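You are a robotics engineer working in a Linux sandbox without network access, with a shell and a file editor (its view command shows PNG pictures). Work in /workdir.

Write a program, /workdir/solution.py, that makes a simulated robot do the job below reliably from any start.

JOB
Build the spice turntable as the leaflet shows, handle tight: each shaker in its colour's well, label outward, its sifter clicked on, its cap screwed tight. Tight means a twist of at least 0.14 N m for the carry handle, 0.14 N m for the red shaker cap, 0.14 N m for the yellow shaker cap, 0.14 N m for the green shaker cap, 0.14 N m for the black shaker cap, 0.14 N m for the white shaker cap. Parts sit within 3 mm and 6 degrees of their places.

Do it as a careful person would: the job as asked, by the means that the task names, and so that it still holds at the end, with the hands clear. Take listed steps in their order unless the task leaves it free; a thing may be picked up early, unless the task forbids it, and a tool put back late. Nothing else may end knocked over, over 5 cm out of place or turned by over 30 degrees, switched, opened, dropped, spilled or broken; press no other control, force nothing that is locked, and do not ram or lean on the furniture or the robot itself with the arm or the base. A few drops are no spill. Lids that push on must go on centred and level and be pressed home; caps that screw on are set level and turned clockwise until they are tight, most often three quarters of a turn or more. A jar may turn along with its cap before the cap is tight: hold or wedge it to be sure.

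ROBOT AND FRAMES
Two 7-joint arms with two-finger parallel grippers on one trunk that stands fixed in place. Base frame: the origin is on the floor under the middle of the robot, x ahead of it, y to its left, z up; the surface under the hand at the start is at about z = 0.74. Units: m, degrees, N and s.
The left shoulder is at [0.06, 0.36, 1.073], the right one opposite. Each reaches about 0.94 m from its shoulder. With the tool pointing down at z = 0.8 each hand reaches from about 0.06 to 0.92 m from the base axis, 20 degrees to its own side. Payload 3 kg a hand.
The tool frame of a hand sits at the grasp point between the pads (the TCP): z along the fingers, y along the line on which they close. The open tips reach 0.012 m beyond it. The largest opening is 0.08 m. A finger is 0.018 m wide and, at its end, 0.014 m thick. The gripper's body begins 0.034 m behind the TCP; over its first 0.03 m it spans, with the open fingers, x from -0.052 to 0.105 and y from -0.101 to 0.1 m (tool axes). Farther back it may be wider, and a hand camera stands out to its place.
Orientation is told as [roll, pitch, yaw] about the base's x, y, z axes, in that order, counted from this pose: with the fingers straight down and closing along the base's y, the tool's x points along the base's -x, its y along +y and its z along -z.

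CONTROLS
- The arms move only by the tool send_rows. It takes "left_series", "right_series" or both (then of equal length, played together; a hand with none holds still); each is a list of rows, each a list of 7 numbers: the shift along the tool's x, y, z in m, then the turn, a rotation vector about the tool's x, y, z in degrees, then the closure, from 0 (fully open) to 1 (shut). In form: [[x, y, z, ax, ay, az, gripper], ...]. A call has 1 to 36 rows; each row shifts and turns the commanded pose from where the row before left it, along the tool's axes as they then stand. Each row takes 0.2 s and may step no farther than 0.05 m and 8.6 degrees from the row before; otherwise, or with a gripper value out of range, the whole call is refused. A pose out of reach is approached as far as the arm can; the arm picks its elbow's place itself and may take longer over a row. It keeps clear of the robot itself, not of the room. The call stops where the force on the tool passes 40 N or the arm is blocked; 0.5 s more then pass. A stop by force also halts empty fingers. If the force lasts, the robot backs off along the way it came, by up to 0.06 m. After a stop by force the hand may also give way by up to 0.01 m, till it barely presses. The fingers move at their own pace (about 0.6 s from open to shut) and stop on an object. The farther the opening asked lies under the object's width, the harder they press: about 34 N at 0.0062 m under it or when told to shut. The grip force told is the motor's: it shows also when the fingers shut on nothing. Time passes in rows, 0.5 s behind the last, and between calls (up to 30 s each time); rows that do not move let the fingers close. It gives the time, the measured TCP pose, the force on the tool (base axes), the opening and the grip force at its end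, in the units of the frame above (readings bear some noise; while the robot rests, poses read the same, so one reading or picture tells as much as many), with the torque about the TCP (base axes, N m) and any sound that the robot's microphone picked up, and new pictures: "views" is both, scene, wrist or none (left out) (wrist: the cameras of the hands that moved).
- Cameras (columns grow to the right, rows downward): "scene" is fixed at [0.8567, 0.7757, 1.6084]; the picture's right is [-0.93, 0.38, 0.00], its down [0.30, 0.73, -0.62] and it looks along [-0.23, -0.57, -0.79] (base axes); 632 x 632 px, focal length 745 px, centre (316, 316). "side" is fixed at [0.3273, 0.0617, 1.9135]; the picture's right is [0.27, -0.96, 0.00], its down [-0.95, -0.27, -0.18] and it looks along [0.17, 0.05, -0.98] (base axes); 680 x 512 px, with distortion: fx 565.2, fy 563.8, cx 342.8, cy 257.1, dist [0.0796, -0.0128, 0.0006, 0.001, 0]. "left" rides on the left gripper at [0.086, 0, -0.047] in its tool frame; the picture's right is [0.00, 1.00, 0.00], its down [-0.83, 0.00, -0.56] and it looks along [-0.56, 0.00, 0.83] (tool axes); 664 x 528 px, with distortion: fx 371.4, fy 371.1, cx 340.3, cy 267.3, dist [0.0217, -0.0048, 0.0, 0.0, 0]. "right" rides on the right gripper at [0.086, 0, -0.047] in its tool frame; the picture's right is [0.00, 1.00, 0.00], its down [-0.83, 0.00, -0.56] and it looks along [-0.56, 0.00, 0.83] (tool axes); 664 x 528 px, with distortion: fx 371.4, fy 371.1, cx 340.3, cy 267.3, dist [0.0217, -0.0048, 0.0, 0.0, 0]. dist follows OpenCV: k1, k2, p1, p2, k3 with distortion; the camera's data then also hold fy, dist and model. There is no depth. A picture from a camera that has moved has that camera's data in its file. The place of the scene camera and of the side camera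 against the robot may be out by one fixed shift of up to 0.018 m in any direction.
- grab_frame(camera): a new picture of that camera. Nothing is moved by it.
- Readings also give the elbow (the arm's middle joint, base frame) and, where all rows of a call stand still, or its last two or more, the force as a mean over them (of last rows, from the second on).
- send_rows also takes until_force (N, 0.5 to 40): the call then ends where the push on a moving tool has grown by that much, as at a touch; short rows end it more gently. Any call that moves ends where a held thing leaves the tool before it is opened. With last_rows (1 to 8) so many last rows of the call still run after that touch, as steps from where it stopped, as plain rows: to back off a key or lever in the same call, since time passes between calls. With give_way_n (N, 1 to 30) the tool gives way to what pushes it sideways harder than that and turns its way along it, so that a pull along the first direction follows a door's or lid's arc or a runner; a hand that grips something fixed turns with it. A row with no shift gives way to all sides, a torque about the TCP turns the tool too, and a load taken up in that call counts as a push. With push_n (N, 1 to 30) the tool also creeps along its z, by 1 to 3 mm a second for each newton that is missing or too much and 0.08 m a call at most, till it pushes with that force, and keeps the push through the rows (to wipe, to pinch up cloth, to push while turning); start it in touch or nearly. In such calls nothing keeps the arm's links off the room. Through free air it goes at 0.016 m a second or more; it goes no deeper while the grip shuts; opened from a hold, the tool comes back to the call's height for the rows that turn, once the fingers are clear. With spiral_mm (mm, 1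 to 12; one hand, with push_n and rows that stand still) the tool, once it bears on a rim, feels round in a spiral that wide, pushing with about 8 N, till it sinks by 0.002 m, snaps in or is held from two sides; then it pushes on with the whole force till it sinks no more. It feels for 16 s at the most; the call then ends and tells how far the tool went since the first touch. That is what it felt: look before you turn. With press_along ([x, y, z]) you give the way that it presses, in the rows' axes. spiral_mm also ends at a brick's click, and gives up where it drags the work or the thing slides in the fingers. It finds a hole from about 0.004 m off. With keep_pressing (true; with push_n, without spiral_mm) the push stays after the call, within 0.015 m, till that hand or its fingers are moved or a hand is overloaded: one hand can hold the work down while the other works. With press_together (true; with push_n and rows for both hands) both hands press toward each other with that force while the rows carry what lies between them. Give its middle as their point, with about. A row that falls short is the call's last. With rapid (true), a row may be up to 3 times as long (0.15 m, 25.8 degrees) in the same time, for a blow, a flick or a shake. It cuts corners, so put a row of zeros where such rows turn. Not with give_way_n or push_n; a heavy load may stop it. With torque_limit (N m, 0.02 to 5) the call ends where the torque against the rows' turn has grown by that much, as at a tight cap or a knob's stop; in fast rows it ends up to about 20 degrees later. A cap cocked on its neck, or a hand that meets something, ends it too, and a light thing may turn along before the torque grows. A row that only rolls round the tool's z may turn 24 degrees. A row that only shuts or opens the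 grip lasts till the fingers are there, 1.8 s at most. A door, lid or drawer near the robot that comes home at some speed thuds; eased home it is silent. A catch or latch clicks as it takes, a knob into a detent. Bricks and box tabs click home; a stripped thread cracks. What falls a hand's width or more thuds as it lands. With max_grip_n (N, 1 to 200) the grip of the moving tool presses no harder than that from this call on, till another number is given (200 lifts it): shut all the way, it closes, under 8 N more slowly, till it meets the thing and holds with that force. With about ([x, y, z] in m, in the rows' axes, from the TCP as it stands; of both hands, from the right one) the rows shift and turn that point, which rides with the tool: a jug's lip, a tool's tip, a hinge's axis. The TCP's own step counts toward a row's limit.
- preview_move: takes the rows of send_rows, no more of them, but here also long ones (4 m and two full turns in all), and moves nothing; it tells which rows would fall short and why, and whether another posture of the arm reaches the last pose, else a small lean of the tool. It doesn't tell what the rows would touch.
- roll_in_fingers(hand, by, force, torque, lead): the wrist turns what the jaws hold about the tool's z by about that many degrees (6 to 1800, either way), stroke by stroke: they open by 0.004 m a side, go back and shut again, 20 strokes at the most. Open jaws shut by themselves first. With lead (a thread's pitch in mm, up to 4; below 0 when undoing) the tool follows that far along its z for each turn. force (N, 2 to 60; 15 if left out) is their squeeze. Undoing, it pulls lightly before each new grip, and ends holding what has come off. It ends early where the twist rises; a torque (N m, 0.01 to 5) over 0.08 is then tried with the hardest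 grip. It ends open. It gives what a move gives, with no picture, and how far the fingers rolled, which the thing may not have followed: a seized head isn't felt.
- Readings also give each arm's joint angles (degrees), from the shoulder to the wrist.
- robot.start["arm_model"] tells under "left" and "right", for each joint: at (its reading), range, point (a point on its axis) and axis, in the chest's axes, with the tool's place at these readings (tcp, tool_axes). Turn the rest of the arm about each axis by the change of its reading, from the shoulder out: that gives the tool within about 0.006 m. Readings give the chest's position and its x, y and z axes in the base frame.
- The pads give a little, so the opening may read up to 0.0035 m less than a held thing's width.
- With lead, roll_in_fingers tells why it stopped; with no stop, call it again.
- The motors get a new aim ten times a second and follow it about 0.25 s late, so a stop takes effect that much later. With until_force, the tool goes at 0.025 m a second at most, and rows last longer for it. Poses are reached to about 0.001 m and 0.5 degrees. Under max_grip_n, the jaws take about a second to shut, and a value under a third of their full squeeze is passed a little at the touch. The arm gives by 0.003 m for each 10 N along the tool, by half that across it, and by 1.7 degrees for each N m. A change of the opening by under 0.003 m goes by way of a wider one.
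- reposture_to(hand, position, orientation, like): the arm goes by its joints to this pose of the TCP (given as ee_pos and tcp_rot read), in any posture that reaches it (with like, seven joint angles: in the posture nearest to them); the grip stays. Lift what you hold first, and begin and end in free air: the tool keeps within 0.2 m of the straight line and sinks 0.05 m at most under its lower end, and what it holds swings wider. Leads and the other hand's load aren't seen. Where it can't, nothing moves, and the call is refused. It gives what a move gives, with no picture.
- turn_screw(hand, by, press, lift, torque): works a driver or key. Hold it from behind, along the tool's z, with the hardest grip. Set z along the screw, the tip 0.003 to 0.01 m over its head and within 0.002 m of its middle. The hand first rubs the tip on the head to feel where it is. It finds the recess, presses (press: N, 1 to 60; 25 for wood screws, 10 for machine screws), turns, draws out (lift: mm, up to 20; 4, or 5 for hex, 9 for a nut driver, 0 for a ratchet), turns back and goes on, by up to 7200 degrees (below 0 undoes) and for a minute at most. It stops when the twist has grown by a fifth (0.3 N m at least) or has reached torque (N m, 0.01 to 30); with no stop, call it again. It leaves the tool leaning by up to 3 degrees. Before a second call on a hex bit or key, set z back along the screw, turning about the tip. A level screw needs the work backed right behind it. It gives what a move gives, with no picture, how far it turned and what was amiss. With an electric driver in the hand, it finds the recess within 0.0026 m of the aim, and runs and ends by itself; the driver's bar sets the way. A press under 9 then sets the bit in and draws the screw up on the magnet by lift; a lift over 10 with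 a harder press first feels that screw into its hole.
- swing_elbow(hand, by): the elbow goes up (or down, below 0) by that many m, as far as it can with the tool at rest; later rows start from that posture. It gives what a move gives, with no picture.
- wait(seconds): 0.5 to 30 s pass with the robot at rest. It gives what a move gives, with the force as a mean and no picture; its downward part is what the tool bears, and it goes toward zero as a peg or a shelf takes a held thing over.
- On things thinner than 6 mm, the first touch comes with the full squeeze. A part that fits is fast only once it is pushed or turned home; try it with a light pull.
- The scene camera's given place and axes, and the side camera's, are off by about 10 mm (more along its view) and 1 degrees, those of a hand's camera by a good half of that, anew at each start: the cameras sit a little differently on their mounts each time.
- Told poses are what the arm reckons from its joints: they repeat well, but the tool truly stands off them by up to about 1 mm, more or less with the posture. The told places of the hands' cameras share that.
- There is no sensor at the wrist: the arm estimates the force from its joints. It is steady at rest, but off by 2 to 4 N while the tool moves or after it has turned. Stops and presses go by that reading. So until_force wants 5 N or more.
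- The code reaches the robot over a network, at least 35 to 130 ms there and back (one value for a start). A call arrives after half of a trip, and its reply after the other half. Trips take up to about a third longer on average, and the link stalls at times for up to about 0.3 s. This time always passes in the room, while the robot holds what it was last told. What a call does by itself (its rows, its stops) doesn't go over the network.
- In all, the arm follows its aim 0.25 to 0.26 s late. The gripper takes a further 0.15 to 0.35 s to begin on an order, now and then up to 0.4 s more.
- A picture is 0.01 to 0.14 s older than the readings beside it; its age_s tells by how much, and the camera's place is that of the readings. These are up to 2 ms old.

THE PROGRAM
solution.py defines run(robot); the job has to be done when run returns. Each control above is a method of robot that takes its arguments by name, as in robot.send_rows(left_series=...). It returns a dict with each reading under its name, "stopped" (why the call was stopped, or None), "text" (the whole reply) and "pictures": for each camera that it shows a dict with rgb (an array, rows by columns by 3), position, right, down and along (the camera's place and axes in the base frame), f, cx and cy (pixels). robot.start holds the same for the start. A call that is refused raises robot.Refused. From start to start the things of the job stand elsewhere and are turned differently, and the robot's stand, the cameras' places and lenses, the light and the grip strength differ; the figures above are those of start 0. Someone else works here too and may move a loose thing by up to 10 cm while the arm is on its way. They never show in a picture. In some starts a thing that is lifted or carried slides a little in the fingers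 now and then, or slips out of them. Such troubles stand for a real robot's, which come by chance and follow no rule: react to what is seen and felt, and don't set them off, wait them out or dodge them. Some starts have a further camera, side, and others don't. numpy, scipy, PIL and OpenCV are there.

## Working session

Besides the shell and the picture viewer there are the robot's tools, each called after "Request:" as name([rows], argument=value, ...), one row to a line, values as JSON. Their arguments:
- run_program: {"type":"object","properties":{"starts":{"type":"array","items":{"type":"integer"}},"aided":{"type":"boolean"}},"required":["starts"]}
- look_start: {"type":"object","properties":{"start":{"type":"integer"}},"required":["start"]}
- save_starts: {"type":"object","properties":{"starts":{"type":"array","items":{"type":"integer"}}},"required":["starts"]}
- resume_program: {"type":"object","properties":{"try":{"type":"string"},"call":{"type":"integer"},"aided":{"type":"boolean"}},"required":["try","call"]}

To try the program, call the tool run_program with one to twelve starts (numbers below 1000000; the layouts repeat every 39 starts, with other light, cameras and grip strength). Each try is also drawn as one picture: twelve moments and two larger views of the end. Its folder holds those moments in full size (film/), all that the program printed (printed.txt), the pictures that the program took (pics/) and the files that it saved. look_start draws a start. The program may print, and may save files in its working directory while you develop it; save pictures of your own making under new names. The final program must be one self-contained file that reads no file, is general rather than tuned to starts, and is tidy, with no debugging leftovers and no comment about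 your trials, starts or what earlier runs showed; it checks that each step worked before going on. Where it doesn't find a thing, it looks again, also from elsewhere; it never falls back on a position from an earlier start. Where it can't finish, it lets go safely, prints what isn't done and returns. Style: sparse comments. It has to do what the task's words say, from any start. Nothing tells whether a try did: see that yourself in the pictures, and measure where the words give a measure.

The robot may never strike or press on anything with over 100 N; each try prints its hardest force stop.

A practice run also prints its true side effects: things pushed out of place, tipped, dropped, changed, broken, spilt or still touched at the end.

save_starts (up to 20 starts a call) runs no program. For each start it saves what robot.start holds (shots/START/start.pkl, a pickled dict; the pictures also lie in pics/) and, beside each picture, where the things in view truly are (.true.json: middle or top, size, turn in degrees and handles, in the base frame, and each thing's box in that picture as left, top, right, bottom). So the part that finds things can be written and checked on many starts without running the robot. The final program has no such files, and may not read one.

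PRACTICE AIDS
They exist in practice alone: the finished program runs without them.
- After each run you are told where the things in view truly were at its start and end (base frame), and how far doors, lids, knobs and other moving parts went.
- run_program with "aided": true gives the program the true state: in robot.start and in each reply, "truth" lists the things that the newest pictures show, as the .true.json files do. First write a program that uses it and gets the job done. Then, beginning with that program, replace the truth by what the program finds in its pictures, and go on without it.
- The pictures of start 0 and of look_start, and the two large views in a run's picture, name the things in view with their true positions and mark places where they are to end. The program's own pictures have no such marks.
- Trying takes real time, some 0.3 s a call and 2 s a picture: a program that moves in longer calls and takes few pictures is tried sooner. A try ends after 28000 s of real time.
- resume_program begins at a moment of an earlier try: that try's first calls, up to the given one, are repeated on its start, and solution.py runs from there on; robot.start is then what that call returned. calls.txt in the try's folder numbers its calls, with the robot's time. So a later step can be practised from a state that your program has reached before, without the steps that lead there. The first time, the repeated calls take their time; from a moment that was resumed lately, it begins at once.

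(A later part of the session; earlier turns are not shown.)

Request:
run_program(starts=[0,2,8,14], aided=true)

```text
start 0: the program ran to its end; ended at 429 s after 287 calls; force stops 0; side effects: none; picture: runs/025_start0/film.png
truly, at the start (base frame, m): turntable foot middle [0.69, 0.12, 0.784], turned -90.0 degrees; bearing ring middle [0.706, 0.27, 0.756], turned 61.0 degrees; turntable deck middle [0.668, 0.475, 0.766], turned -122.0 degrees; chili shaker middle [0.46, 0.032, 0.781], turned 119.0 degrees; mustard shaker middle [0.744, -0.063, 0.793], turned -4.0 degrees; dill shaker middle [0.455, -0.239, 0.785], turned -54.0 degrees; pepper shaker middle [0.594, 0.286, 0.793], turned -28.0 degrees; garlic shaker middle [0.462, 0.207, 0.781], turned 112.0 degrees; red sifter middle [0.406, 0.095, 0.744], turned 83.0 degrees; red shaker cap middle [0.563, 0.051, 0.762], turned -168.0 degrees; yellow sifter middle [0.335, -0.006, 0.744], turned -1.0 degrees; yellow shaker cap middle [0.625, -0.275, 0.757], turned -149.0 degrees; green sifter middle [0.665, -0.013, 0.756], turned -28.0 degrees; green shaker cap middle [0.769, -0.293, 0.75], turned 42.0 degrees; black sifter middle [0.693, -0.224, 0.756], turned -90.0 degrees; black shaker cap middle [0.602, -0.179, 0.762], turned -23.0 degrees
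truly, at the end (base frame, m): turntable foot middle [0.69, 0.12, 0.784], turned -90.0 degrees; bearing ring middle [0.69, 0.12, 0.774], turned 60.0 degrees; turntable deck middle [0.689, 0.12, 0.793], turned -136.0 degrees; chili shaker middle [0.46, 0.032, 0.781], turned 119.0 degrees; mustard shaker middle [0.744, -0.063, 0.793], turned -4.0 degrees; dill shaker middle [0.455, -0.239, 0.785], turned -54.0 degrees; pepper shaker middle [0.594, 0.286, 0.793], turned -28.0 degrees; garlic shaker middle [0.462, 0.207, 0.781], turned 112.0 degrees; red sifter middle [0.406, 0.095, 0.744], turned 83.0 degrees; red shaker cap middle [0.563, 0.051, 0.762], turned -168.0 degrees; yellow sifter middle [0.335, -0.006, 0.744], turned -1.0 degrees; yellow shaker cap middle [0.625, -0.275, 0.757], turned -149.0 degrees; green sifter middle [0.37, -0.14, 0.744], turned -89.0 degrees; green shaker cap middle [0.769, -0.293, 0.75], turned 42.0 degrees; black sifter middle [0.693, -0.224, 0.756], turned -90.0 degrees; black shaker cap middle [0.602, -0.179, 0.762], turned -23.0 degrees
Stopped: the foot is not to be seen
Not fitted: deck, red shaker, yellow shaker, green shaker, black shaker, white shaker, red sifter, yellow sifter, green sifter, black sifter, white sifter, red cap, yellow cap, green cap, black cap, white cap, handle
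sim 429.2 real 676 cpu 130 calls 287

start 2: the program ran to its end; ended at 243 s after 167 calls; force stops 0; side effects: none; picture: runs/025_start2/film.png
truly, at the start (base frame, m): turntable foot middle [0.658, 0.157, 0.784], turned -179.0 degrees; bearing ring middle [0.74, 0.305, 0.756], turned -90.0 degrees; turntable deck middle [0.705, 0.534, 0.766], turned 30.0 degrees; chili shaker middle [0.42, 0.137, 0.761], turned -52.0 degrees; mustard shaker middle [0.517, 0.37, 0.793], turned 25.0 degrees; dill shaker middle [0.417, 0.055, 0.761], turned -69.0 degrees; pepper shaker middle [0.679, 0.029, 0.793], turned -107.0 degrees; garlic shaker middle [0.501, -0.238, 0.781], turned -79.0 degrees; red sifter middle [0.834, -0.131, 0.744], turned 128.0 degrees; red shaker cap middle [0.459, -0.104, 0.75], turned 45.0 degrees; yellow sifter middle [0.348, 0.15, 0.744], turned 65.0 degrees; yellow shaker cap middle [0.717, -0.246, 0.75], turned 178.0 degrees; green sifter middle [0.548, -0.095, 0.756], turned 34.0 degrees; green shaker cap middle [0.662, -0.172, 0.762], turned 10.0 degrees; black sifter middle [0.613, 0.01, 0.756], turned -24.0 degrees; black shaker cap middle [0.642, -0.094, 0.762], turned 163.0 degrees
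truly, at the end (base frame, m): turntable foot middle [0.658, 0.157, 0.784], turned -179.0 degrees; bearing ring middle [0.659, 0.157, 0.774], turned -89.0 degrees; turntable deck middle [0.658, 0.157, 0.793], turned 16.0 degrees; chili shaker middle [0.42, 0.137, 0.761], turned -52.0 degrees; mustard shaker middle [0.517, 0.37, 0.793], turned 25.0 degrees; dill shaker middle [0.61, 0.195, 0.827], turned -128.0 degrees; pepper shaker middle [0.351, -0.068, 0.781], turned -90.0 degrees; garlic shaker middle [0.501, -0.238, 0.781], turned -79.0 degrees; red sifter middle [0.834, -0.131, 0.744], turned 128.0 degrees; red shaker cap middle [0.459, -0.104, 0.75], turned 45.0 degrees; yellow sifter middle [0.348, 0.15, 0.744], turned 65.0 degrees; yellow shaker cap middle [0.717, -0.246, 0.75], turned 178.0 degrees; green sifter middle [0.548, -0.095, 0.756], turned 34.0 degrees; green shaker cap middle [0.662, -0.172, 0.762], turned 10.0 degrees; black sifter middle [0.613, 0.01, 0.756], turned -24.0 degrees; black shaker cap middle [0.642, -0.094, 0.762], turned 163.0 degrees
Stopped: the left hand did not get where it should
Not fitted: red shaker, yellow shaker, black shaker, white shaker, red sifter, yellow sifter, green sifter, black sifter, white sifter, red cap, yellow cap, green cap, black cap, white cap, handle
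sim 243.3 real 440 cpu 46 calls 167

start 8: the program ran to its end; ended at 330 s after 228 calls; force stops 0; side effects: none; picture: runs/025_start8/film.png
truly, at the start (base frame, m): turntable foot middle [0.69, 0.22, 0.784], turned -90.0 degrees; bearing ring middle [0.74, 0.355, 0.756], turned -90.0 degrees; turntable deck middle [0.65, 0.527, 0.766], turned 173.0 degrees; chili shaker middle [0.421, 0.367, 0.761], turned -2.0 degrees; mustard shaker middle [0.55, 0.237, 0.793], turned 88.0 degrees; dill shaker middle [0.506, 0.044, 0.793], turned -123.0 degrees; pepper shaker middle [0.602, 0.355, 0.793], turned 119.0 degrees; garlic shaker middle [0.566, -0.198, 0.781], turned 30.0 degrees; red sifter middle [0.43, 0.122, 0.744], turned -78.0 degrees; red shaker cap middle [0.605, 0.063, 0.762], turned 91.0 degrees; yellow sifter middle [0.729, 0.063, 0.756], turned -3.0 degrees; yellow shaker cap middle [0.607, -0.112, 0.762], turned -99.0 degrees; green sifter middle [0.858, -0.071, 0.744], turned -45.0 degrees; green shaker cap middle [0.545, -0.068, 0.762], turned -163.0 degrees; black sifter middle [0.601, -0.029, 0.756], turned 89.0 degrees; black shaker cap middle [0.479, -0.146, 0.757], turned -79.0 degrees
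truly, at the end (base frame, m): turntable foot middle [0.69, 0.22, 0.784], turned -90.0 degrees; bearing ring middle [0.691, 0.22, 0.774], turned -77.0 degrees; turntable deck middle [0.691, 0.22, 0.793], turned 164.0 degrees; chili shaker middle [0.421, 0.367, 0.761], turned -2.0 degrees; mustard shaker middle [0.708, 0.279, 0.827], turned 164.0 degrees; dill shaker middle [0.64, 0.254, 0.827], turned -124.0 degrees; pepper shaker middle [0.641, 0.182, 0.827], turned -53.0 degrees; garlic shaker middle [0.711, 0.162, 0.827], turned 20.0 degrees; red sifter middle [0.43, 0.122, 0.744], turned -78.0 degrees; red shaker cap middle [0.605, 0.063, 0.762], turned 91.0 degrees; yellow sifter middle [0.729, 0.063, 0.756], turned -3.0 degrees; yellow shaker cap middle [0.607, -0.112, 0.762], turned -99.0 degrees; green sifter middle [0.858, -0.071, 0.744], turned -45.0 degrees; green shaker cap middle [0.545, -0.068, 0.762], turned -163.0 degrees; black sifter middle [0.601, -0.029, 0.756], turned 89.0 degrees; black shaker cap middle [0.479, -0.146, 0.757], turned -79.0 degrees
Stopped: the right hand did not get where it should
Not fitted: red shaker, red sifter, yellow sifter, green sifter, black sifter, white sifter, red cap, yellow cap, green cap, black cap, white cap, handle
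sim 330.3 real 610 cpu 84 calls 228

start 14: the program ran to its end; ended at 363 s after 271 calls; force stops 0; side effects: none; picture: runs/025_start14/film.png
truly, at the start (base frame, m): turntable foot middle [0.79, 0.12, 0.784], turned -90.0 degrees; bearing ring middle [0.853, 0.251, 0.756], turned -74.0 degrees; turntable deck middle [0.817, 0.484, 0.766], turned 55.0 degrees; chili shaker middle [0.563, -0.037, 0.781], turned -64.0 degrees; mustard shaker middle [0.519, 0.038, 0.761], turned 84.0 degrees; dill shaker middle [0.639, -0.049, 0.793], turned -52.0 degrees; pepper shaker middle [0.628, 0.214, 0.793], turned -57.0 degrees; garlic shaker middle [0.774, -0.14, 0.793], turned -105.0 degrees; red sifter middle [0.792, -0.333, 0.744], turned -98.0 degrees; red shaker cap middle [0.701, -0.148, 0.762], turned -38.0 degrees; yellow sifter middle [0.747, -0.063, 0.756], turned -87.0 degrees; yellow shaker cap middle [0.608, -0.152, 0.762], turned 32.0 degrees; green sifter middle [0.901, -0.325, 0.744], turned -64.0 degrees; green shaker cap middle [0.632, 0.104, 0.762], turned 46.0 degrees; black sifter middle [0.593, -0.225, 0.756], turned -31.0 degrees; black shaker cap middle [0.884, -0.145, 0.762], turned 28.0 degrees
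truly, at the end (base frame, m): turntable foot middle [0.79, 0.12, 0.784], turned -90.0 degrees; bearing ring middle [0.79, 0.12, 0.774], turned -80.0 degrees; turntable deck middle [0.791, 0.12, 0.793], turned 44.0 degrees; chili shaker middle [0.563, -0.037, 0.781], turned -64.0 degrees; mustard shaker middle [0.519, 0.038, 0.761], turned 84.0 degrees; dill shaker middle [0.639, -0.049, 0.793], turned -52.0 degrees; pepper shaker middle [0.628, 0.214, 0.793], turned -57.0 degrees; garlic shaker middle [0.774, -0.14, 0.793], turned -105.0 degrees; red sifter middle [0.792, -0.333, 0.744], turned -98.0 degrees; red shaker cap middle [0.701, -0.148, 0.762], turned -38.0 degrees; yellow sifter middle [0.747, -0.063, 0.756], turned -87.0 degrees; yellow shaker cap middle [0.608, -0.152, 0.762], turned 32.0 degrees; green sifter middle [0.901, -0.325, 0.744], turned -64.0 degrees; green shaker cap middle [0.632, 0.104, 0.762], turned 46.0 degrees; black sifter middle [0.593, -0.225, 0.756], turned -31.0 degrees; black shaker cap middle [0.884, -0.145, 0.762], turned 28.0 degrees
Stopped: the foot is not to be seen
Not fitted: deck, red shaker, yellow shaker, green shaker, black shaker, white shaker, red sifter, yellow sifter, green sifter, black sifter, white sifter, red cap, yellow cap, green cap, black cap, white cap, handle
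sim 363.2 real 579 cpu 83 calls 271
```

```bash
cd /workdir && ls && ls runs | tail -12 && cat lg.sh && wc -l src/*
```

```text
ba0.py
cal0.npy
dev.py
ed.py
lg.sh
lib0.py
m1.py
m2.py
m3.py
meas.py
mk.py
mont.py
pics
runs
shots
shots.py
solution.py
src
start0
stats.py
t1.py
t10.py
t11.py
t2.py
t3.py
t4.py
t5.py
t6.py
t7.py
t8.py
t9.py
v
017_start11
018_start11
019_start11
020_start11
021_start11
022_start11
023_start11
024_start11
025_start0
025_start14
025_start2
025_start8
#!/bin/bash
# lg.sh run pattern-to-drop
grep -v -E "${2:-NOTHING}" /workdir/runs/$1*/log.txt | cut -c1-${W:-170} | tr -s ' ' | tr -d ",'" | cut -d' ' -f1,3-
   99 src/a_base.py
  168 src/b_shapes.py
  224 src/d_see.py
  161 src/e_scene.py
  179 src/f_hand.py
  141 src/g_plan.py
  267 src/h_work.py
  335 src/i_build.py
   45 src/z_debug.py
 1619 total
```

```bash
cd /workdir && cat src/a_base.py src/b_shapes.py
```

```text
"""Builds the spice turntable: ring, deck, shakers, sifters, caps, handle."""
from collections import namedtuple
from functools import cache, cached_property
from itertools import combinations, islice, product
from operator import attrgetter, itemgetter

import cv2
import numpy as np
from scipy.optimize import least_squares
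from scipy.spatial.transform import Rotation

X, Y, Z = np.eye(3)
DOWN = np.diag([-1.0, 1.0, -1.0])


class Trouble(Exception):
    """A step did not work; the caller may try it again."""


# ---------------------------------------------------------------- geometry

def unit(v):
    return v / np.maximum(np.linalg.norm(v, axis=-1, keepdims=True), 1e-12)


def wrap(angle, middle=0.0, period=360.0):
    return (angle - middle + period / 2) % period - period / 2 + middle


def heading(v):
    return np.degrees(np.arctan2(v[1], v[0]))


def toward(angle):
    a = np.radians(angle)
    return np.stack([np.cos(a), np.sin(a), np.zeros_like(a)], -1)


def turn(degrees_about):
    return cv2.Rodrigues(np.radians(np.asarray(degrees_about, float)))[0]


def lean_of(axis):
    """The rotation vector, in degrees, that tips the vertical onto axis."""
    hinge = np.array([-axis[1], axis[0], 0.0])
    size = np.linalg.norm(hinge)
    return (hinge / size if size > 1e-9 else X) * np.degrees(np.arctan2(size, axis[2]))


def at(xy, z):
    return np.array([xy[0], xy[1], z])


def apart(a, b):
    return float(np.hypot(a[0] - b[0], a[1] - b[1]))


class Pose:
    def __init__(self, p=(0.0, 0.0, 0.0), R=np.eye(3)):
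        self.p, self.R = np.array(p, float), np.array(R, float)

    def __matmul__(self, other):
        return Pose(self.p + self.R @ other.p, self.R @ other.R)

    def inverse(self):
        return Pose(-self.p @ self.R, self.R.T)

    def out(self, points):
        return points @ self.R.T + self.p

    def into(self, points):
        return (points - self.p) @ self.R

    def shifted(self, by):
        return Pose(self.p + by, self.R)

    def spun(self, angle):
        return Pose(self.p, turn(Z * angle) @ self.R)

    def at_height(self, z):
        return Pose(at(self.p, z), self.R)

    @property
    def axis(self):
        return self.R[:, 2]

    @property
    def tilt(self):
        return float(np.linalg.norm(lean_of(self.axis)))

    @property
    def yaw(self):
        return heading(turn(-lean_of(self.axis)) @ self.R[:, 0])


def tool_axes(yaw, pitch=0.0):
    return turn(Z * yaw) @ turn(Y * pitch) @ DOWN


# ---------------------------------------------------------------- shapes

class Solid:
    """A drum (half: its radius) or a block (half: two half widths), sized in mm."""

    def __init__(self, half, low, high, bevel=0.0, place=Pose(), opaque=True, drawn=True):
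        self.round, self.opaque, self.drawn, self.bevel = np.isscalar(half), opaque, drawn, bevel / 1000
        self.half = np.append(np.broadcast_to(half, 2), (high - low) / 2) / 1000
        self.place = place @ Pose(Z * (low + high) / 2000)

    def distance(self, points):
        local = self.place.into(points)
        out = np.abs(local) - self.half
        if self.round:
            out = np.stack([np.hypot(local[:, 0], local[:, 1]) - self.half[0], out[:, 2]], 1)
        return np.linalg.norm(np.maximum(out, 0), axis=1) + np.minimum(out.max(1), 0)

    def hides(self, points, eye):
        start = self.place.into(points)
        ray = self.place.into(eye) - start + 1e-9
        half = self.half - 0.0002 - self.bevel / 2
        ends = np.sort([(-half - start) / ray, (half - start) / ray], axis=0)
        enter, leave = np.maximum(ends[0].max(1), 0), np.minimum(ends[1].min(1), 1)
        if self.round:
            start, ray = start[:, :2], ray[:, :2]
            length = (ray ** 2).sum(1)
            nearest = -(start * ray).sum(1) / length
            chord = np.sqrt(np.maximum(nearest ** 2 - ((start ** 2).sum(1) - half[0] ** 2) / length, 0))
            enter, leave = np.maximum(enter, nearest - chord), np.minimum(leave, nearest + chord)
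        return enter < leave

    @cached_property
    def creases(self):
        """Points on the edges, with the normals of the two faces that meet there."""
        core, found = self.half - self.bevel, []
        faces = (Z, -Z) if self.half[2] else (Z,)
        if self.round:
            out = toward(180 * spread(np.pi * self.half[0], 60))
            found = [(out * core + face * core, out, face) for face in faces]
        else:
            pairs = list(product((X, Y, -X, -Y), faces))
            pairs += list(product((X, -X), (Y, -Y))) if self.half[2] else []
            for a, b in pairs:
                run = np.abs(np.cross(a, b)) * core
                found.append(((a + b) * core + np.outer(spread(run.sum(), 30), run), a, b))
        return np.concatenate([np.broadcast_arrays(*edge) for edge in found], 1)

    def outline(self, eye):
        eye = self.place.into(eye)
        points, a, b = self.creases
        along, sight = np.cross(a, b), eye - points
        facing = ((a * sight).sum(1) > 0).astype(int) + ((b * sight).sum(1) > 0)
        shown = facing == 1 if self.bevel else facing > 0
        if not self.half[2]:
            shown = sight[:, 2] > 0
        out = unit(np.cross(along, sight))
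        points = points + self.bevel * out * np.sign((out * (a + b)).sum(1, keepdims=True))
        points, along = points[shown], along[shown]
        if self.round and self.half[2] and apart(eye, Z) > 1.5 * self.half[0]:
            graze = np.degrees(np.arccos(self.half[0] / apart(eye, Z)))
            rise = self.half[2] - self.bevel
            for side in (-graze, graze):
                line = toward(heading(eye) + side) * self.half[0] + np.outer(spread(rise, 30), Z * rise)
                points, along = np.vstack([points, line]), np.vstack([along, 0 * line + Z])
        return self.place.out(points), along @ self.place.R.T

    def skin(self, spacing):
        axes = [np.linspace(-1, 1, int(2 * half / spacing) + 2) for half in self.half]
        grid = np.array(list(product(*axes)))
        grid = grid[np.abs(grid).max(1) == 1]
        if self.round:
            grid[:, :2] = unit(grid[:, :2]) * np.abs(grid[:, :2]).max(1, keepdims=True)
        return self.place.out(grid * self.half)


def spread(half_length, most):
    count = int(np.clip(half_length / 0.0017, 2, most))
    return (np.arange(count) + 0.5) * 2 / count - 1


class Shape:
    """Solids about the z axis, with the origin in the middle of the underside."""

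    def __init__(self, *solids, period=0):
        self.solids, self.period = solids, period
        self.bodies = [solid for solid in solids if solid.half[2]]
        corners = np.vstack([solid.skin(1.0) for solid in solids])
        self.height = corners[:, 2].max()
        self.radius = np.hypot(corners[:, 0], corners[:, 1]).max()

    @cached_property
    def skin(self):
        return np.vstack([body.skin(max(0.005, body.half.max() / 6)) for body in self.bodies])

    def distance(self, points):
        return np.min([body.distance(points) for body in self.bodies], axis=0)

    def hides(self, points, eye):
        return np.any([body.hides(points, eye) for body in self.bodies if body.opaque], axis=0)

    def outline(self, eye):
        points, along = np.concatenate([solid.outline(eye) for solid in self.solids if solid.drawn], 1)
        shown = ~self.hides(points, eye)
        return points[shown], along[shown]


TABLE = 0.74
BOARD = TABLE + 0.012
COLOURS = ("red", "yellow", "green", "black", "white")
COLOURED = ("shaker", "sifter", "cap")
PARTS = ["foot", "ring", "deck", *(f"{colour} {kind}" for kind in COLOURED for colour in COLOURS), "handle"]
WELLS = {colour: Pose(toward(72.0 * i) * 0.062, turn(Z * 72 * i)) for i, colour in enumerate(COLOURS)}
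SHAPES = {
    "board": Shape(Solid((150, 380), 0, 12), period=180),
    "leaflet": Shape(Solid((148.5, 210), 0, 0), Solid((148.5, 210), -180, 0, drawn=False)),
    "foot": Shape(Solid(75, 0, 18), Solid(6, 18, 55.5), Solid(3, 55.5, 63)),
    "ring": Shape(Solid(28, 0, 9), Solid(6.3, 9, 9)),
    "deck": Shape(Solid(90, 0, 7), Solid(14, 7, 28), Solid(6.3, 28, 28),
                  *(Solid((25, 25), 7, 25, place=well) for well in WELLS.values()), period=72),
    "shaker": Shape(Solid((21, 21), 0, 66, 4.5, opaque=False), Solid(14.5, 69, 82, opaque=False),
                    Solid(17.3, 69, 69), Solid((18.5, 18.5), 3, 63, 4), Solid(12, 63, 77.5), period=90),
    "sifter": Shape(Solid(17, 0, 9), Solid(2, 9, 9)),
    "cap": Shape(Solid(21, 0, 20)),
    "handle": Shape(Solid(13, 0, 8), Solid(6, 8, 87), Solid(16, 87, 112, 6)),
    "turntable": Shape(Solid(91, 0, 123)),
}


class Thing:
    def __init__(self, kind, pose, colour=None):
        self.kind, self.shape, self.pose, self.colour = kind, SHAPES[kind], pose, colour
        self.match, self.labelled = 0.0, False

    @property
    def name(self):
        return f"{self.colour} {self.kind}" if self.colour else self.kind

    @property
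    def middle(self):
        return self.pose.out(Z * self.shape.height / 2)

    @property
    def skin(self):
        return self.pose.out(self.shape.skin)

    def distance(self, points):
        return self.shape.distance(self.pose.into(points))

    def overlaps(self, other):
        return apart(self.middle, other.middle) < 0.3 and min(
            a.distance(np.vstack([b.skin, b.middle])).min() for a, b in ((self, other), (other, self))) < -0.004

    def hides(self, points, eye):
        sight = unit(points.mean(0) - eye)
        off = np.linalg.norm(np.cross(self.middle - eye, sight))
        if off > np.hypot(self.shape.radius, self.shape.height / 2) + np.ptp(points, axis=0).max():
            return np.zeros(len(points), bool)
        return self.shape.hides(self.pose.into(points), self.pose.into(eye))


@cache
def fingers(opening):
    """Both fingers, in the tool's frame."""
    return Shape(*(Solid((9, half), low, high, place=Pose(Y * side * (opening / 2 + middle / 1000)))
                   for side in (-1, 1)
                   for middle, half, low, high in ((7, 7, -10, 12), (11, 9, -22, -10), (16, 11, -40, -22))))
```

```bash
cd /workdir && cat src/d_see.py src/e_scene.py
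```

```text
# ---------------------------------------------------------------- seeing

class View:
    """A picture of a hand camera, freed of distortion."""

    def __init__(self, picture, hand):
        self.focal = np.array([picture["f"], picture.get("fy", picture["f"])])
        self.centre = np.array([picture["cx"], picture["cy"]])
        self.K = np.vstack([np.c_[np.diag(self.focal), self.centre], Z])
        self.rgb = cv2.undistort(picture["rgb"], self.K, np.array(picture.get("dist", [0] * 5), float))
        self.tone = cv2.GaussianBlur(self.rgb.astype(np.float32), (0, 0), 0.7) + 25
        axes = np.array([picture["right"], picture["down"], picture["along"]]).T
        self.told = Pose(picture["position"], Rotation.from_matrix(axes).as_matrix())
        self.hand, self.tool, self.fingers = hand, hand.pose, fingers(round(hand.width, 3))
        self.load = hand.load and Thing(hand.load.kind, hand.pose @ hand.hold)

    @property
    def camera(self):
        return self.told @ self.hand.mount

    @property
    def finger_row(self):
        return int(self.project(self.tool.out(np.array([[0.012, 0, 0.015]])))[0, 1])

    def project(self, points):
        local = self.camera.into(points)
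        return local[..., :2] / np.maximum(local[..., 2:], 1e-3) * self.focal + self.centre

    def rays(self, pixels):
        return np.c_[(pixels - self.centre) / self.focal, np.ones(len(pixels))]

    def meet(self, rays, height):
        rays = rays @ self.camera.R.T
        return self.camera.p + rays * (height - self.camera.p[2]) / rays[:, 2:]

    def shows(self, points, others=()):
        pixels, eye = self.project(points), self.camera.p
        shown = ((pixels > 8) & (pixels < np.subtract(self.rgb.shape[1::-1], 9))).all(1)
        if shown.any():
            shown &= ~self.fingers.hides(self.tool.into(points), self.tool.into(eye))
            for other in filter(None, (self.load, *others)):
                shown &= ~other.hides(points, eye)
        return shown

    def sample(self, pixels):
        return cv2.remap(self.tone, pixels.astype(np.float32), None, cv2.INTER_CUBIC,
                         borderMode=cv2.BORDER_REPLICATE)

    def edges_near(self, points, along, reach):
        """For each point, the plane through the eye and the edge found beside it, and that edge's strength."""
        pixels = self.project(points)
        run = unit(self.project(points + 1e-4 * along) - pixels)
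        across = run[:, ::-1] * (1, -1)
        steps = np.arange(-np.ceil(reach) - 1.5, np.ceil(reach) + 1.6, 0.5)
        line = pixels[:, None] + across[:, None] * steps[:, None]
        strips = np.array([self.sample(line + k * run[:, None]) for k in (-1.5, 0, 1.5)])
        strips /= strips.mean((0, 2), keepdims=True)
        tone = strips.mean(0)
        rise = np.linalg.norm(tone[:, 4:] - tone[:, :-4], axis=2)
        askew = np.linalg.norm(strips[2] - strips[0], axis=2)[:, 3:-3] / 1.5
        before, rise, after, steps = rise[:, :-2], rise[:, 1:-1], rise[:, 2:], steps[3:-3]
        clean = np.maximum(rise - askew, 0) * ((rise > before) & (rise >= after))
        best = (np.sqrt(clean) * np.exp(-(steps / reach) ** 2)).argmax(1)
        pick = np.arange(len(best)), best
        offset = steps[best] + 0.25 * ((after - before) / np.maximum(2 * rise - before - after, 1e-3))[pick]
        rays = self.rays(pixels + across * offset[:, None])
        planes = np.cross(rays, np.c_[run, np.zeros(len(best))]) @ self.camera.R.T
        depth = self.camera.into(points)[:, 2:]
        return planes * self.focal[0] / depth, clean[pick] ** 2 / (clean[pick] ** 2 + 0.06 ** 2)


def fit(thing, views, slack, others=(), reaches=(6, 4, 3, 2, 2), axes=np.eye(3)):
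    """Moves the thing onto the edges in the views, and tells how well it matches, from 0 to 1.

    slack: how far it is expected to shift (mm) and turn (degrees) along and about the axes.
    """
    stiffness = np.diag(1 / np.r_[np.divide(slack[:3], 1000), np.radians(slack[3:])] ** 2)
    moved = np.zeros(6)
    rim = thing.pose.out(thing.shape.outline(thing.pose.into(Z * 100))[0])
    views = [view for view in views if view.shows(rim).mean() > 0.2]
    for reach in reaches:
        rows, misses, strengths = [], [], []
        for view in views:
            points, along = thing.shape.outline(thing.pose.into(view.camera.p))
            points, along = thing.pose.out(points), along @ thing.pose.R.T
            shown = view.shows(points, others)
            if shown.any():
                points = points[shown]
                zoom = max(1.0, 0.2 / np.linalg.norm(thing.middle - view.camera.p))
                planes, strength = view.edges_near(points, along[shown], reach * zoom)
                rows.append(np.c_[planes @ axes, np.cross(points - thing.middle, planes) @ axes] / zoom)
                misses.append(((points - view.camera.p) * planes).sum(1) / zoom)
                strengths.append(strength)
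        if sum(map(len, rows)) < 15:
            thing.match = 0.0
            return thing
        rows, misses, strengths = np.vstack(rows), np.concatenate(misses), np.concatenate(strengths)
        weighted = rows.T * strengths / (1 + (3 * misses / reach) ** 2)
        step = -np.linalg.solve(weighted @ rows + stiffness, weighted @ misses + stiffness @ moved)
        moved += step
        thing.pose = Pose(thing.middle + axes @ step[:3], turn(np.degrees(axes @ step[3:]))) \
            @ thing.pose.shifted(-thing.middle)
    thing.match = float(np.mean(strengths * np.exp(-(misses / 1.3) ** 2)))
    return thing


def refit(thing, views, slack, others=(), starts=()):
    """The thing as the views show it, near its own pose or one of the other starts."""
    def trial(start):
        return fit(Thing(thing.kind, start, thing.colour), views, slack, others)

    seen = trial(thing.pose)
    if seen.match < (0.45 if thing.shape.period else 0.65):
        starts = [*starts, *(thing.pose.shifted(toward(60.0 * way) * 0.0035) for way in range(6))]
        best = max(map(trial, starts), key=attrgetter("match"))
        return best if best.match > seen.match + 0.03 else seen
    return seen


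def sight_of_load(view, kind, hold, slack):
    """Where the view shows a held part in the tool's frame, and how well it matches there."""
    view.load = None
    seen = fit(Thing(kind, view.tool @ hold), [view], np.multiply((1, 1, 1, 0.1, 1.5, 1.5), slack),
               axes=view.tool.R, reaches=(4, 3, 2, 2))
    return view.tool.inverse() @ seen.pose, seen.match


def calibrate(hands, views, foot):
    """Finds how each camera truly sits on its hand, from points seen in several views."""
    sift, matcher, marks, pairs = cv2.SIFT_create(1500, contrastThreshold=0.02), cv2.BFMatcher(), [], []
    top = foot.pose.out(Z * 0.018)
    for view in views:
        grey = cv2.cvtColor(view.rgb[:view.finger_row - 25], cv2.COLOR_RGB2GRAY)
        spots, codes = sift.detectAndCompute(grey, None)
        if len(spots) > 10:
            marks.append((view, view.rays(np.array([spot.pt for spot in spots]) - 0.25), codes))
    for (a, rays_a, codes_a), (b, rays_b, codes_b) in combinations(marks, 2):
        same = np.array([(best.queryIdx, best.trainIdx) for best, second in matcher.knnMatch(codes_a, codes_b, 2)
                         if best.distance < 0.7 * second.distance])
        if len(same) > 8 and np.linalg.norm(a.told.p - b.told.p) > 0.03:
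            rolled = np.linalg.norm(a.tool.p - b.tool.p) < 0.005
            same = same[::len(same) // (400 if rolled else 30) + 1]
            rays_a, rays_b = rays_a[same[:, 0]], rays_b[same[:, 1]]
            on_foot = np.linalg.norm(a.meet(rays_a, top[2]) - top, axis=1) < 0.065
            pairs.append((a, b, rays_a, rays_b, on_foot))

    def misses(offsets, height=None):
        height = height or top[2] + offsets[-1] * 0.01
        for hand, offset in zip(hands, offsets[:-1].reshape(-1, 6)):
            hand.mount = Pose(offset[:3] * 0.01, turn(offset[3:]))
        found = [offsets]
        for a, b, rays_a, rays_b, on_foot in pairs:
            between = a.camera.inverse() @ b.camera
            essential = np.cross(between.p, between.R.T).T
            lines_a, lines_b = rays_b @ essential.T, rays_a @ essential
            scale = np.sqrt((lines_a[:, :2] ** 2 + lines_b[:, :2] ** 2).sum(1))
            found.append((a.focal[0] * (rays_a * lines_a).sum(1) / scale)[~on_foot])
            found.append(700 * (a.meet(rays_a, height) - b.meet(rays_b, height))[on_foot, :2].ravel())
        return np.concatenate(found)

    offsets = np.zeros(6 * len(hands) + 1)
    for pixels in (6.0, 1.5):
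        offsets = least_squares(misses, offsets, loss="cauchy", f_scale=pixels, xtol=1e-3).x
    height = min((TABLE + 0.018, BOARD + 0.018), key=lambda z: abs(top[2] + offsets[-1] * 0.01 - z))
    log("foot top", top[2] + offsets[-1] * 0.01, offsets.round(2))  #D
    offsets = least_squares(misses, offsets, loss="cauchy", f_scale=0.7, xtol=1e-3, args=(height,)).x
    return int((np.abs(misses(offsets, height)) < 1).sum())


class Relief:
    """The edges that several views agree on, in level layers over a patch of the table."""

    CELL, RISE = 0.002, 0.004

    def __init__(self, views, low, high):
        self.views, self.low, self.layers = views, np.array(low), {}
        self.size = tuple(int(n) for n in np.subtract(high, low) / self.CELL)
        x, y = (self.low[i] + self.CELL * np.arange(self.size[i], dtype=np.float32) for i in (0, 1))
        self.weights, self.tones = [], [np.log(view.tone[:view.finger_row]) for view in views]
        for view in views:
            eye = view.camera.p
            slant = np.hypot(x - eye[0], y[:, None] - eye[1]) / (eye[2] - TABLE)
            self.weights.append(np.clip(2.2 - 1.7 * slant, 0, 1).astype(np.float32))

    def layer(self, level):
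        """Edge directions as complex numbers with doubled angles."""
        if level not in self.layers:
            total, count = 0, 0.3
            for view, tone, weight in zip(self.views, self.tones, self.weights):
                corner = at(self.low, TABLE + level * self.RISE) - view.camera.p
                warp = view.K @ view.camera.R.T @ np.c_[X * self.CELL, Y * self.CELL, corner]
                flat = cv2.warpPerspective(tone, warp, self.size, borderValue=(np.nan,) * 3,
                                           flags=cv2.WARP_INVERSE_MAP | cv2.INTER_LINEAR)
                dx, dy = cv2.Sobel(flat, -1, 1, 0), cv2.Sobel(flat, -1, 0, 1)
                xx, yy, xy = (cv2.transform(both, np.ones((1, 3))) for both in (dx * dx, dy * dy, dx * dy))
                grain = (xx - yy + 2j * xy) * (weight / (xx + yy + 0.6))
                seen = np.isfinite(xx + yy)
                total, count = total + np.where(seen, grain, 0), count + seen * weight
            self.layers[level] = total / count
        return self.layers[level]

    def match(self, shape, pose):
        """How well the shape, seen from above and shifted to each cell, lies on edges."""
        points, along = shape.outline(pose.into(Z * 100))
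        points, along = pose.out(points), along @ pose.R.T
        cells = np.round((points - Z * TABLE) / (self.CELL, self.CELL, self.RISE)).astype(int)
        skip = len(cells) // 70 + 1
        total = np.zeros(self.size[::-1], np.float32)
        for (i, j, level), run in zip(cells[::skip], along[::skip]):
            into, out_of = (tuple(slice(max(k, 0), min(k, 0) or None) for k in shift) for shift in ((-j, -i), (j, i)))
            total[into] -= (self.layer(level)[out_of] * np.complex64(complex(run[0], -run[1]) ** 2)).real
        return total / len(cells[::skip])

    def candidates(self, kind, stances, count):
        best, which = np.zeros(self.size[::-1], np.float32), np.zeros(self.size[::-1], int)
        for index, pose in enumerate(stances):
            score = self.match(SHAPES[kind], pose)
            which[score > best] = index
            best = np.maximum(best, score)
        peaks = np.argwhere((best == cv2.dilate(best, np.ones((9, 9)))) & (best > 0.1))
        for j, i in sorted(peaks, key=lambda peak: -best[tuple(peak)])[:count]:
            yield Thing(kind, stances[which[j, i]].shifted(at(self.low + np.multiply((i, j), self.CELL), 0)))


# ---------------------------------------------------------------- finding things

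LOOSE = (5, 5, 3, 8, 8, 8)
LEVEL = (5, 5, 0.5, 0.02, 0.02, 8)
LEANS = {"ring": (16,), "sifter": (24, 37), "cap": (22,), "shaker": (18,)}
# log(red / green), log(blue / green) and log(brightness / the picture's) for each colour
PLASTIC = np.array([(0.95, -0.1, -0.2), (0.13, -1.05, 0.3), (-0.6, -0.55, -0.15), (0.02, -0.02, -0.6), (0.0, -0.03, 0.55)])
SPICES = np.array([(0.6, -0.15, 0.0), (0.14, -0.62, 0.3), (-0.11, -0.38, -0.1), (0.04, -0.05, -0.2), (0.02, -0.14, 0.45)])


def rested(kind, R, xy, floor):
    shape = SHAPES[kind]
    return Pose(at(xy[:2] - R[:2, 2] * shape.height / 2, floor - (shape.skin @ R[2]).min()), R)


def stances(kind):
    """The ways in which a part can rest: upright, leaning on the board's edge, or lying."""
    shape, floors = SHAPES[kind], (TABLE, BOARD)
    yaws = np.arange(0, shape.period, 0.25 / shape.radius) if shape.period else [0]
    ways = list(product(yaws, [0], floors)) + list(product(range(0, 360, 45), LEANS.get(kind, ()), [TABLE]))
    if kind in ("shaker", "handle"):
        ways += product(range(0, 360, 10 if kind == "shaker" else 5), [90], floors)
    return [rested(kind, turn(Z * yaw) @ turn(Y * lean), Z, floor) for yaw, lean, floor in ways]


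def paint(points, views, others=()):
    seen = []
    for view in views:
        shown = view.shows(points, others)
        if shown.mean() > 0.6:
            red, green, blue = rgb = np.median(view.sample(view.project(points[shown])[None])[0], axis=0)
            shade = rgb.mean() / view.tone[:view.finger_row:8, ::8].mean()
            seen.append(np.log([red / green, blue / green, shade]) - view.hand.cast)
    return np.median(seen, axis=0) if seen else np.zeros(3)


def colour_of(thing, views, others=()):
    spice = thing.kind == "shaker"
    ring = toward(np.arange(0, 360, 20.0)) * (0.008 if spice else 0.0135) + Z * thing.shape.height * 0.7
    seen = paint(thing.pose.out(ring), views, others)
    hues, shades = np.hsplit(SPICES if spice else PLASTIC, [2])
    hues = hues * np.clip(hues @ seen[:2] / (hues ** 2).sum(1), 0.6, 1.6)[:, None]
    return COLOURS[np.linalg.norm(np.c_[hues - seen[:2], 0.4 * (shades - seen[2])], axis=1).argmin()]


def turn_to_colours(deck, views):
    """Turns the deck's frame so that each well is where its colour is seen."""
    ring = toward(np.arange(0, 360, 30.0)) * 0.012 + Z * 0.025
    seen = np.array([paint((deck.pose @ well).out(ring), views) for well in WELLS.values()])
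    steps = min(range(5), key=lambda step: np.abs(np.roll(seen, -step, axis=0) - PLASTIC).sum())
    deck.pose = deck.pose @ Pose(R=turn(Z * 72 * steps))


def print_on_faces(shaker, views, others=()):
    """How much print each of a shaker's four faces shows; nan for a face that was not seen well."""
    across, up = np.meshgrid(np.linspace(-0.013, 0.013, 27), np.linspace(0.012, 0.054, 43))
    patch = np.c_[np.full(across.size, 0.021), across.ravel(), up.ravel()]
    prints = []
    for side in range(4):
        face = shaker.pose @ Pose(R=turn(Z * 90 * side))
        points, seen = face.out(patch), []
        for view in views:
            sight = view.camera.p - points.mean(0)
            sharpness = unit(sight) @ face.R[:, 0] / np.linalg.norm(sight)
            if sharpness > 1.0 and unit(sight) @ face.R[:, 0] > 0.3 and view.shows(points[::11], others).mean() > 0.95:
                grey = np.log(view.sample(view.project(points).reshape(43, 27, 2)).mean(2))
                lines = grey.mean(1)
                dips = [min(lines[row - 6:row].max(), lines[row:row + 7].max()) - lines[row] for row in range(27, 34)]
                seen.append((sharpness, max(dips)))
        prints.append(np.median([amount for _, amount in sorted(seen)[-3:]]) if seen else np.nan)
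    return np.array(prints)


class Scene:
    """What is known of the things on the table."""

    def __init__(self):
        self.things = {}

    def __getitem__(self, name):
        if name not in self.things:
            raise Trouble(f"the {name} is not to be seen")
        return self.things[name]

    def others(self, *names):
        return [thing for name, thing in self.things.items() if name not in names]

    def off_board(self, point):
        """The way from the nearest place on the board to the point."""
        board = self["board"].pose
        local, half = board.into(point) * (1, 1, 0), SHAPES["board"].solids[0].half
        return board.R @ (local - np.clip(local, -half + 0.008, half - 0.008))

    def find_furniture(self, views, relief):
        poses = [Pose(Z * TABLE, turn(Z * yaw)) for yaw in np.arange(-6, 6.1, 0.5)]
        board = max((fit(thing, views, (5, 5, 0.1, 0.01, 0.01, 1)) for thing in relief.candidates("board", poses, 2)),
                    key=attrgetter("match"), default=None)
        if board is None:
            raise Trouble("the board is not to be seen")
        cards = [board.pose @ Pose((behind, aside, 0), turn(-Y * 54)) @ Pose(X * 0.1485)
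                 for behind in (0.156, 0.17) for aside in np.arange(-0.18, 0.19, 0.015)]
        self.things["board"] = board
        self.things["leaflet"] = max((fit(Thing("leaflet", card), views, (5, 5, 1, 0.02, 0.3, 0.5), reaches=(10, 6, 4, 2))
                                      for card in cards), key=attrgetter("match"))

    def polish(self, thing, views):
        """The best fit among the poses that look much like the thing's own."""
        kind, pose, shape = thing.kind, thing.pose, thing.shape
        away, top = self.off_board(thing.middle), pose.out(Z * shape.height)
        on_edge = 0 < np.linalg.norm(away) < shape.radius + 0.01
        floors = (TABLE, BOARD) if on_edge else (TABLE if away.any() else BOARD,)
        trials = [(pose, LOOSE)]
        if pose.tilt > 60:
            for flip, slide, floor in product((0, 180), np.linspace(-0.014, 0.014, 5), floors):
                trials.append((rested(kind, turn(Z * flip) @ pose.R, thing.middle + pose.axis * slide, floor), LOOSE))
        else:
            for yaw, floor in product((-6, 0, 6) if kind == "shaker" else (0,), floors):
                trials.append((rested(kind, turn(Z * (pose.yaw + yaw)), thing.middle, floor), LEVEL))
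            if on_edge and kind in LEANS:
                ways = (-45, -20, 0, 20, 45) if np.abs(away[:2]).min() > 0.002 else (0,)
                for way, lean in product(ways, range(LEANS[kind][0] - 4, LEANS[kind][-1] + 5, 4)):
                    R = turn(toward(heading(away) + way + 90) * lean) @ turn(Z * pose.yaw)
                    trials += [(rested(kind, R, xy, TABLE), LOOSE)
                               for xy in (thing.middle, top - R[:, 2] * shape.height / 2)]
        fits = [fit(Thing(kind, start, thing.colour), views, slack, self.others(thing.name), (4, 3, 2, 2))
                for start, slack in trials]
        return max(fits, key=lambda trial: trial.match + 0.06 * (trial.pose.tilt < 0.1))

    def find(self, names, views, relief):
        """Looks for the named things, and returns the names of those not found."""
        for name in names:
            self.things.pop(name, None)
        doubtful = []

        def admit(thing):
            if not any(thing.overlaps(other) for other in self.others("board")):
                if thing.kind in COLOURED:
                    thing.colour = colour_of(thing, views, self.others())
                if thing.kind == "deck":
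                    turn_to_colours(thing, views)
                if thing.name in names:
                    self.things.setdefault(thing.name, thing)

        for kind in ("foot", "deck", "ring", "cap", "handle", "sifter", "shaker"):
            wanted = {name for name in names if name.endswith(kind)}
            for thing in relief.candidates(kind, stances(kind), 40) if wanted else ():
                if wanted <= set(self.things):
                    break
                if any(thing.overlaps(other) for other in self.others("board")):
                    continue
                if fit(thing, views, LOOSE, self.others()).match > 0.2:
                    thing = self.polish(thing, views)
                    if 0.27 < thing.match < 0.45:
                        thing = self.polish(thing, views)
                    admit(thing) if thing.match > 0.45 else doubtful.append(thing)
        for thing in sorted(doubtful, key=attrgetter("match"), reverse=True):
            if thing.match > 0.33:
                admit(thing)
        return [name for name in names if name not in self.things]
```

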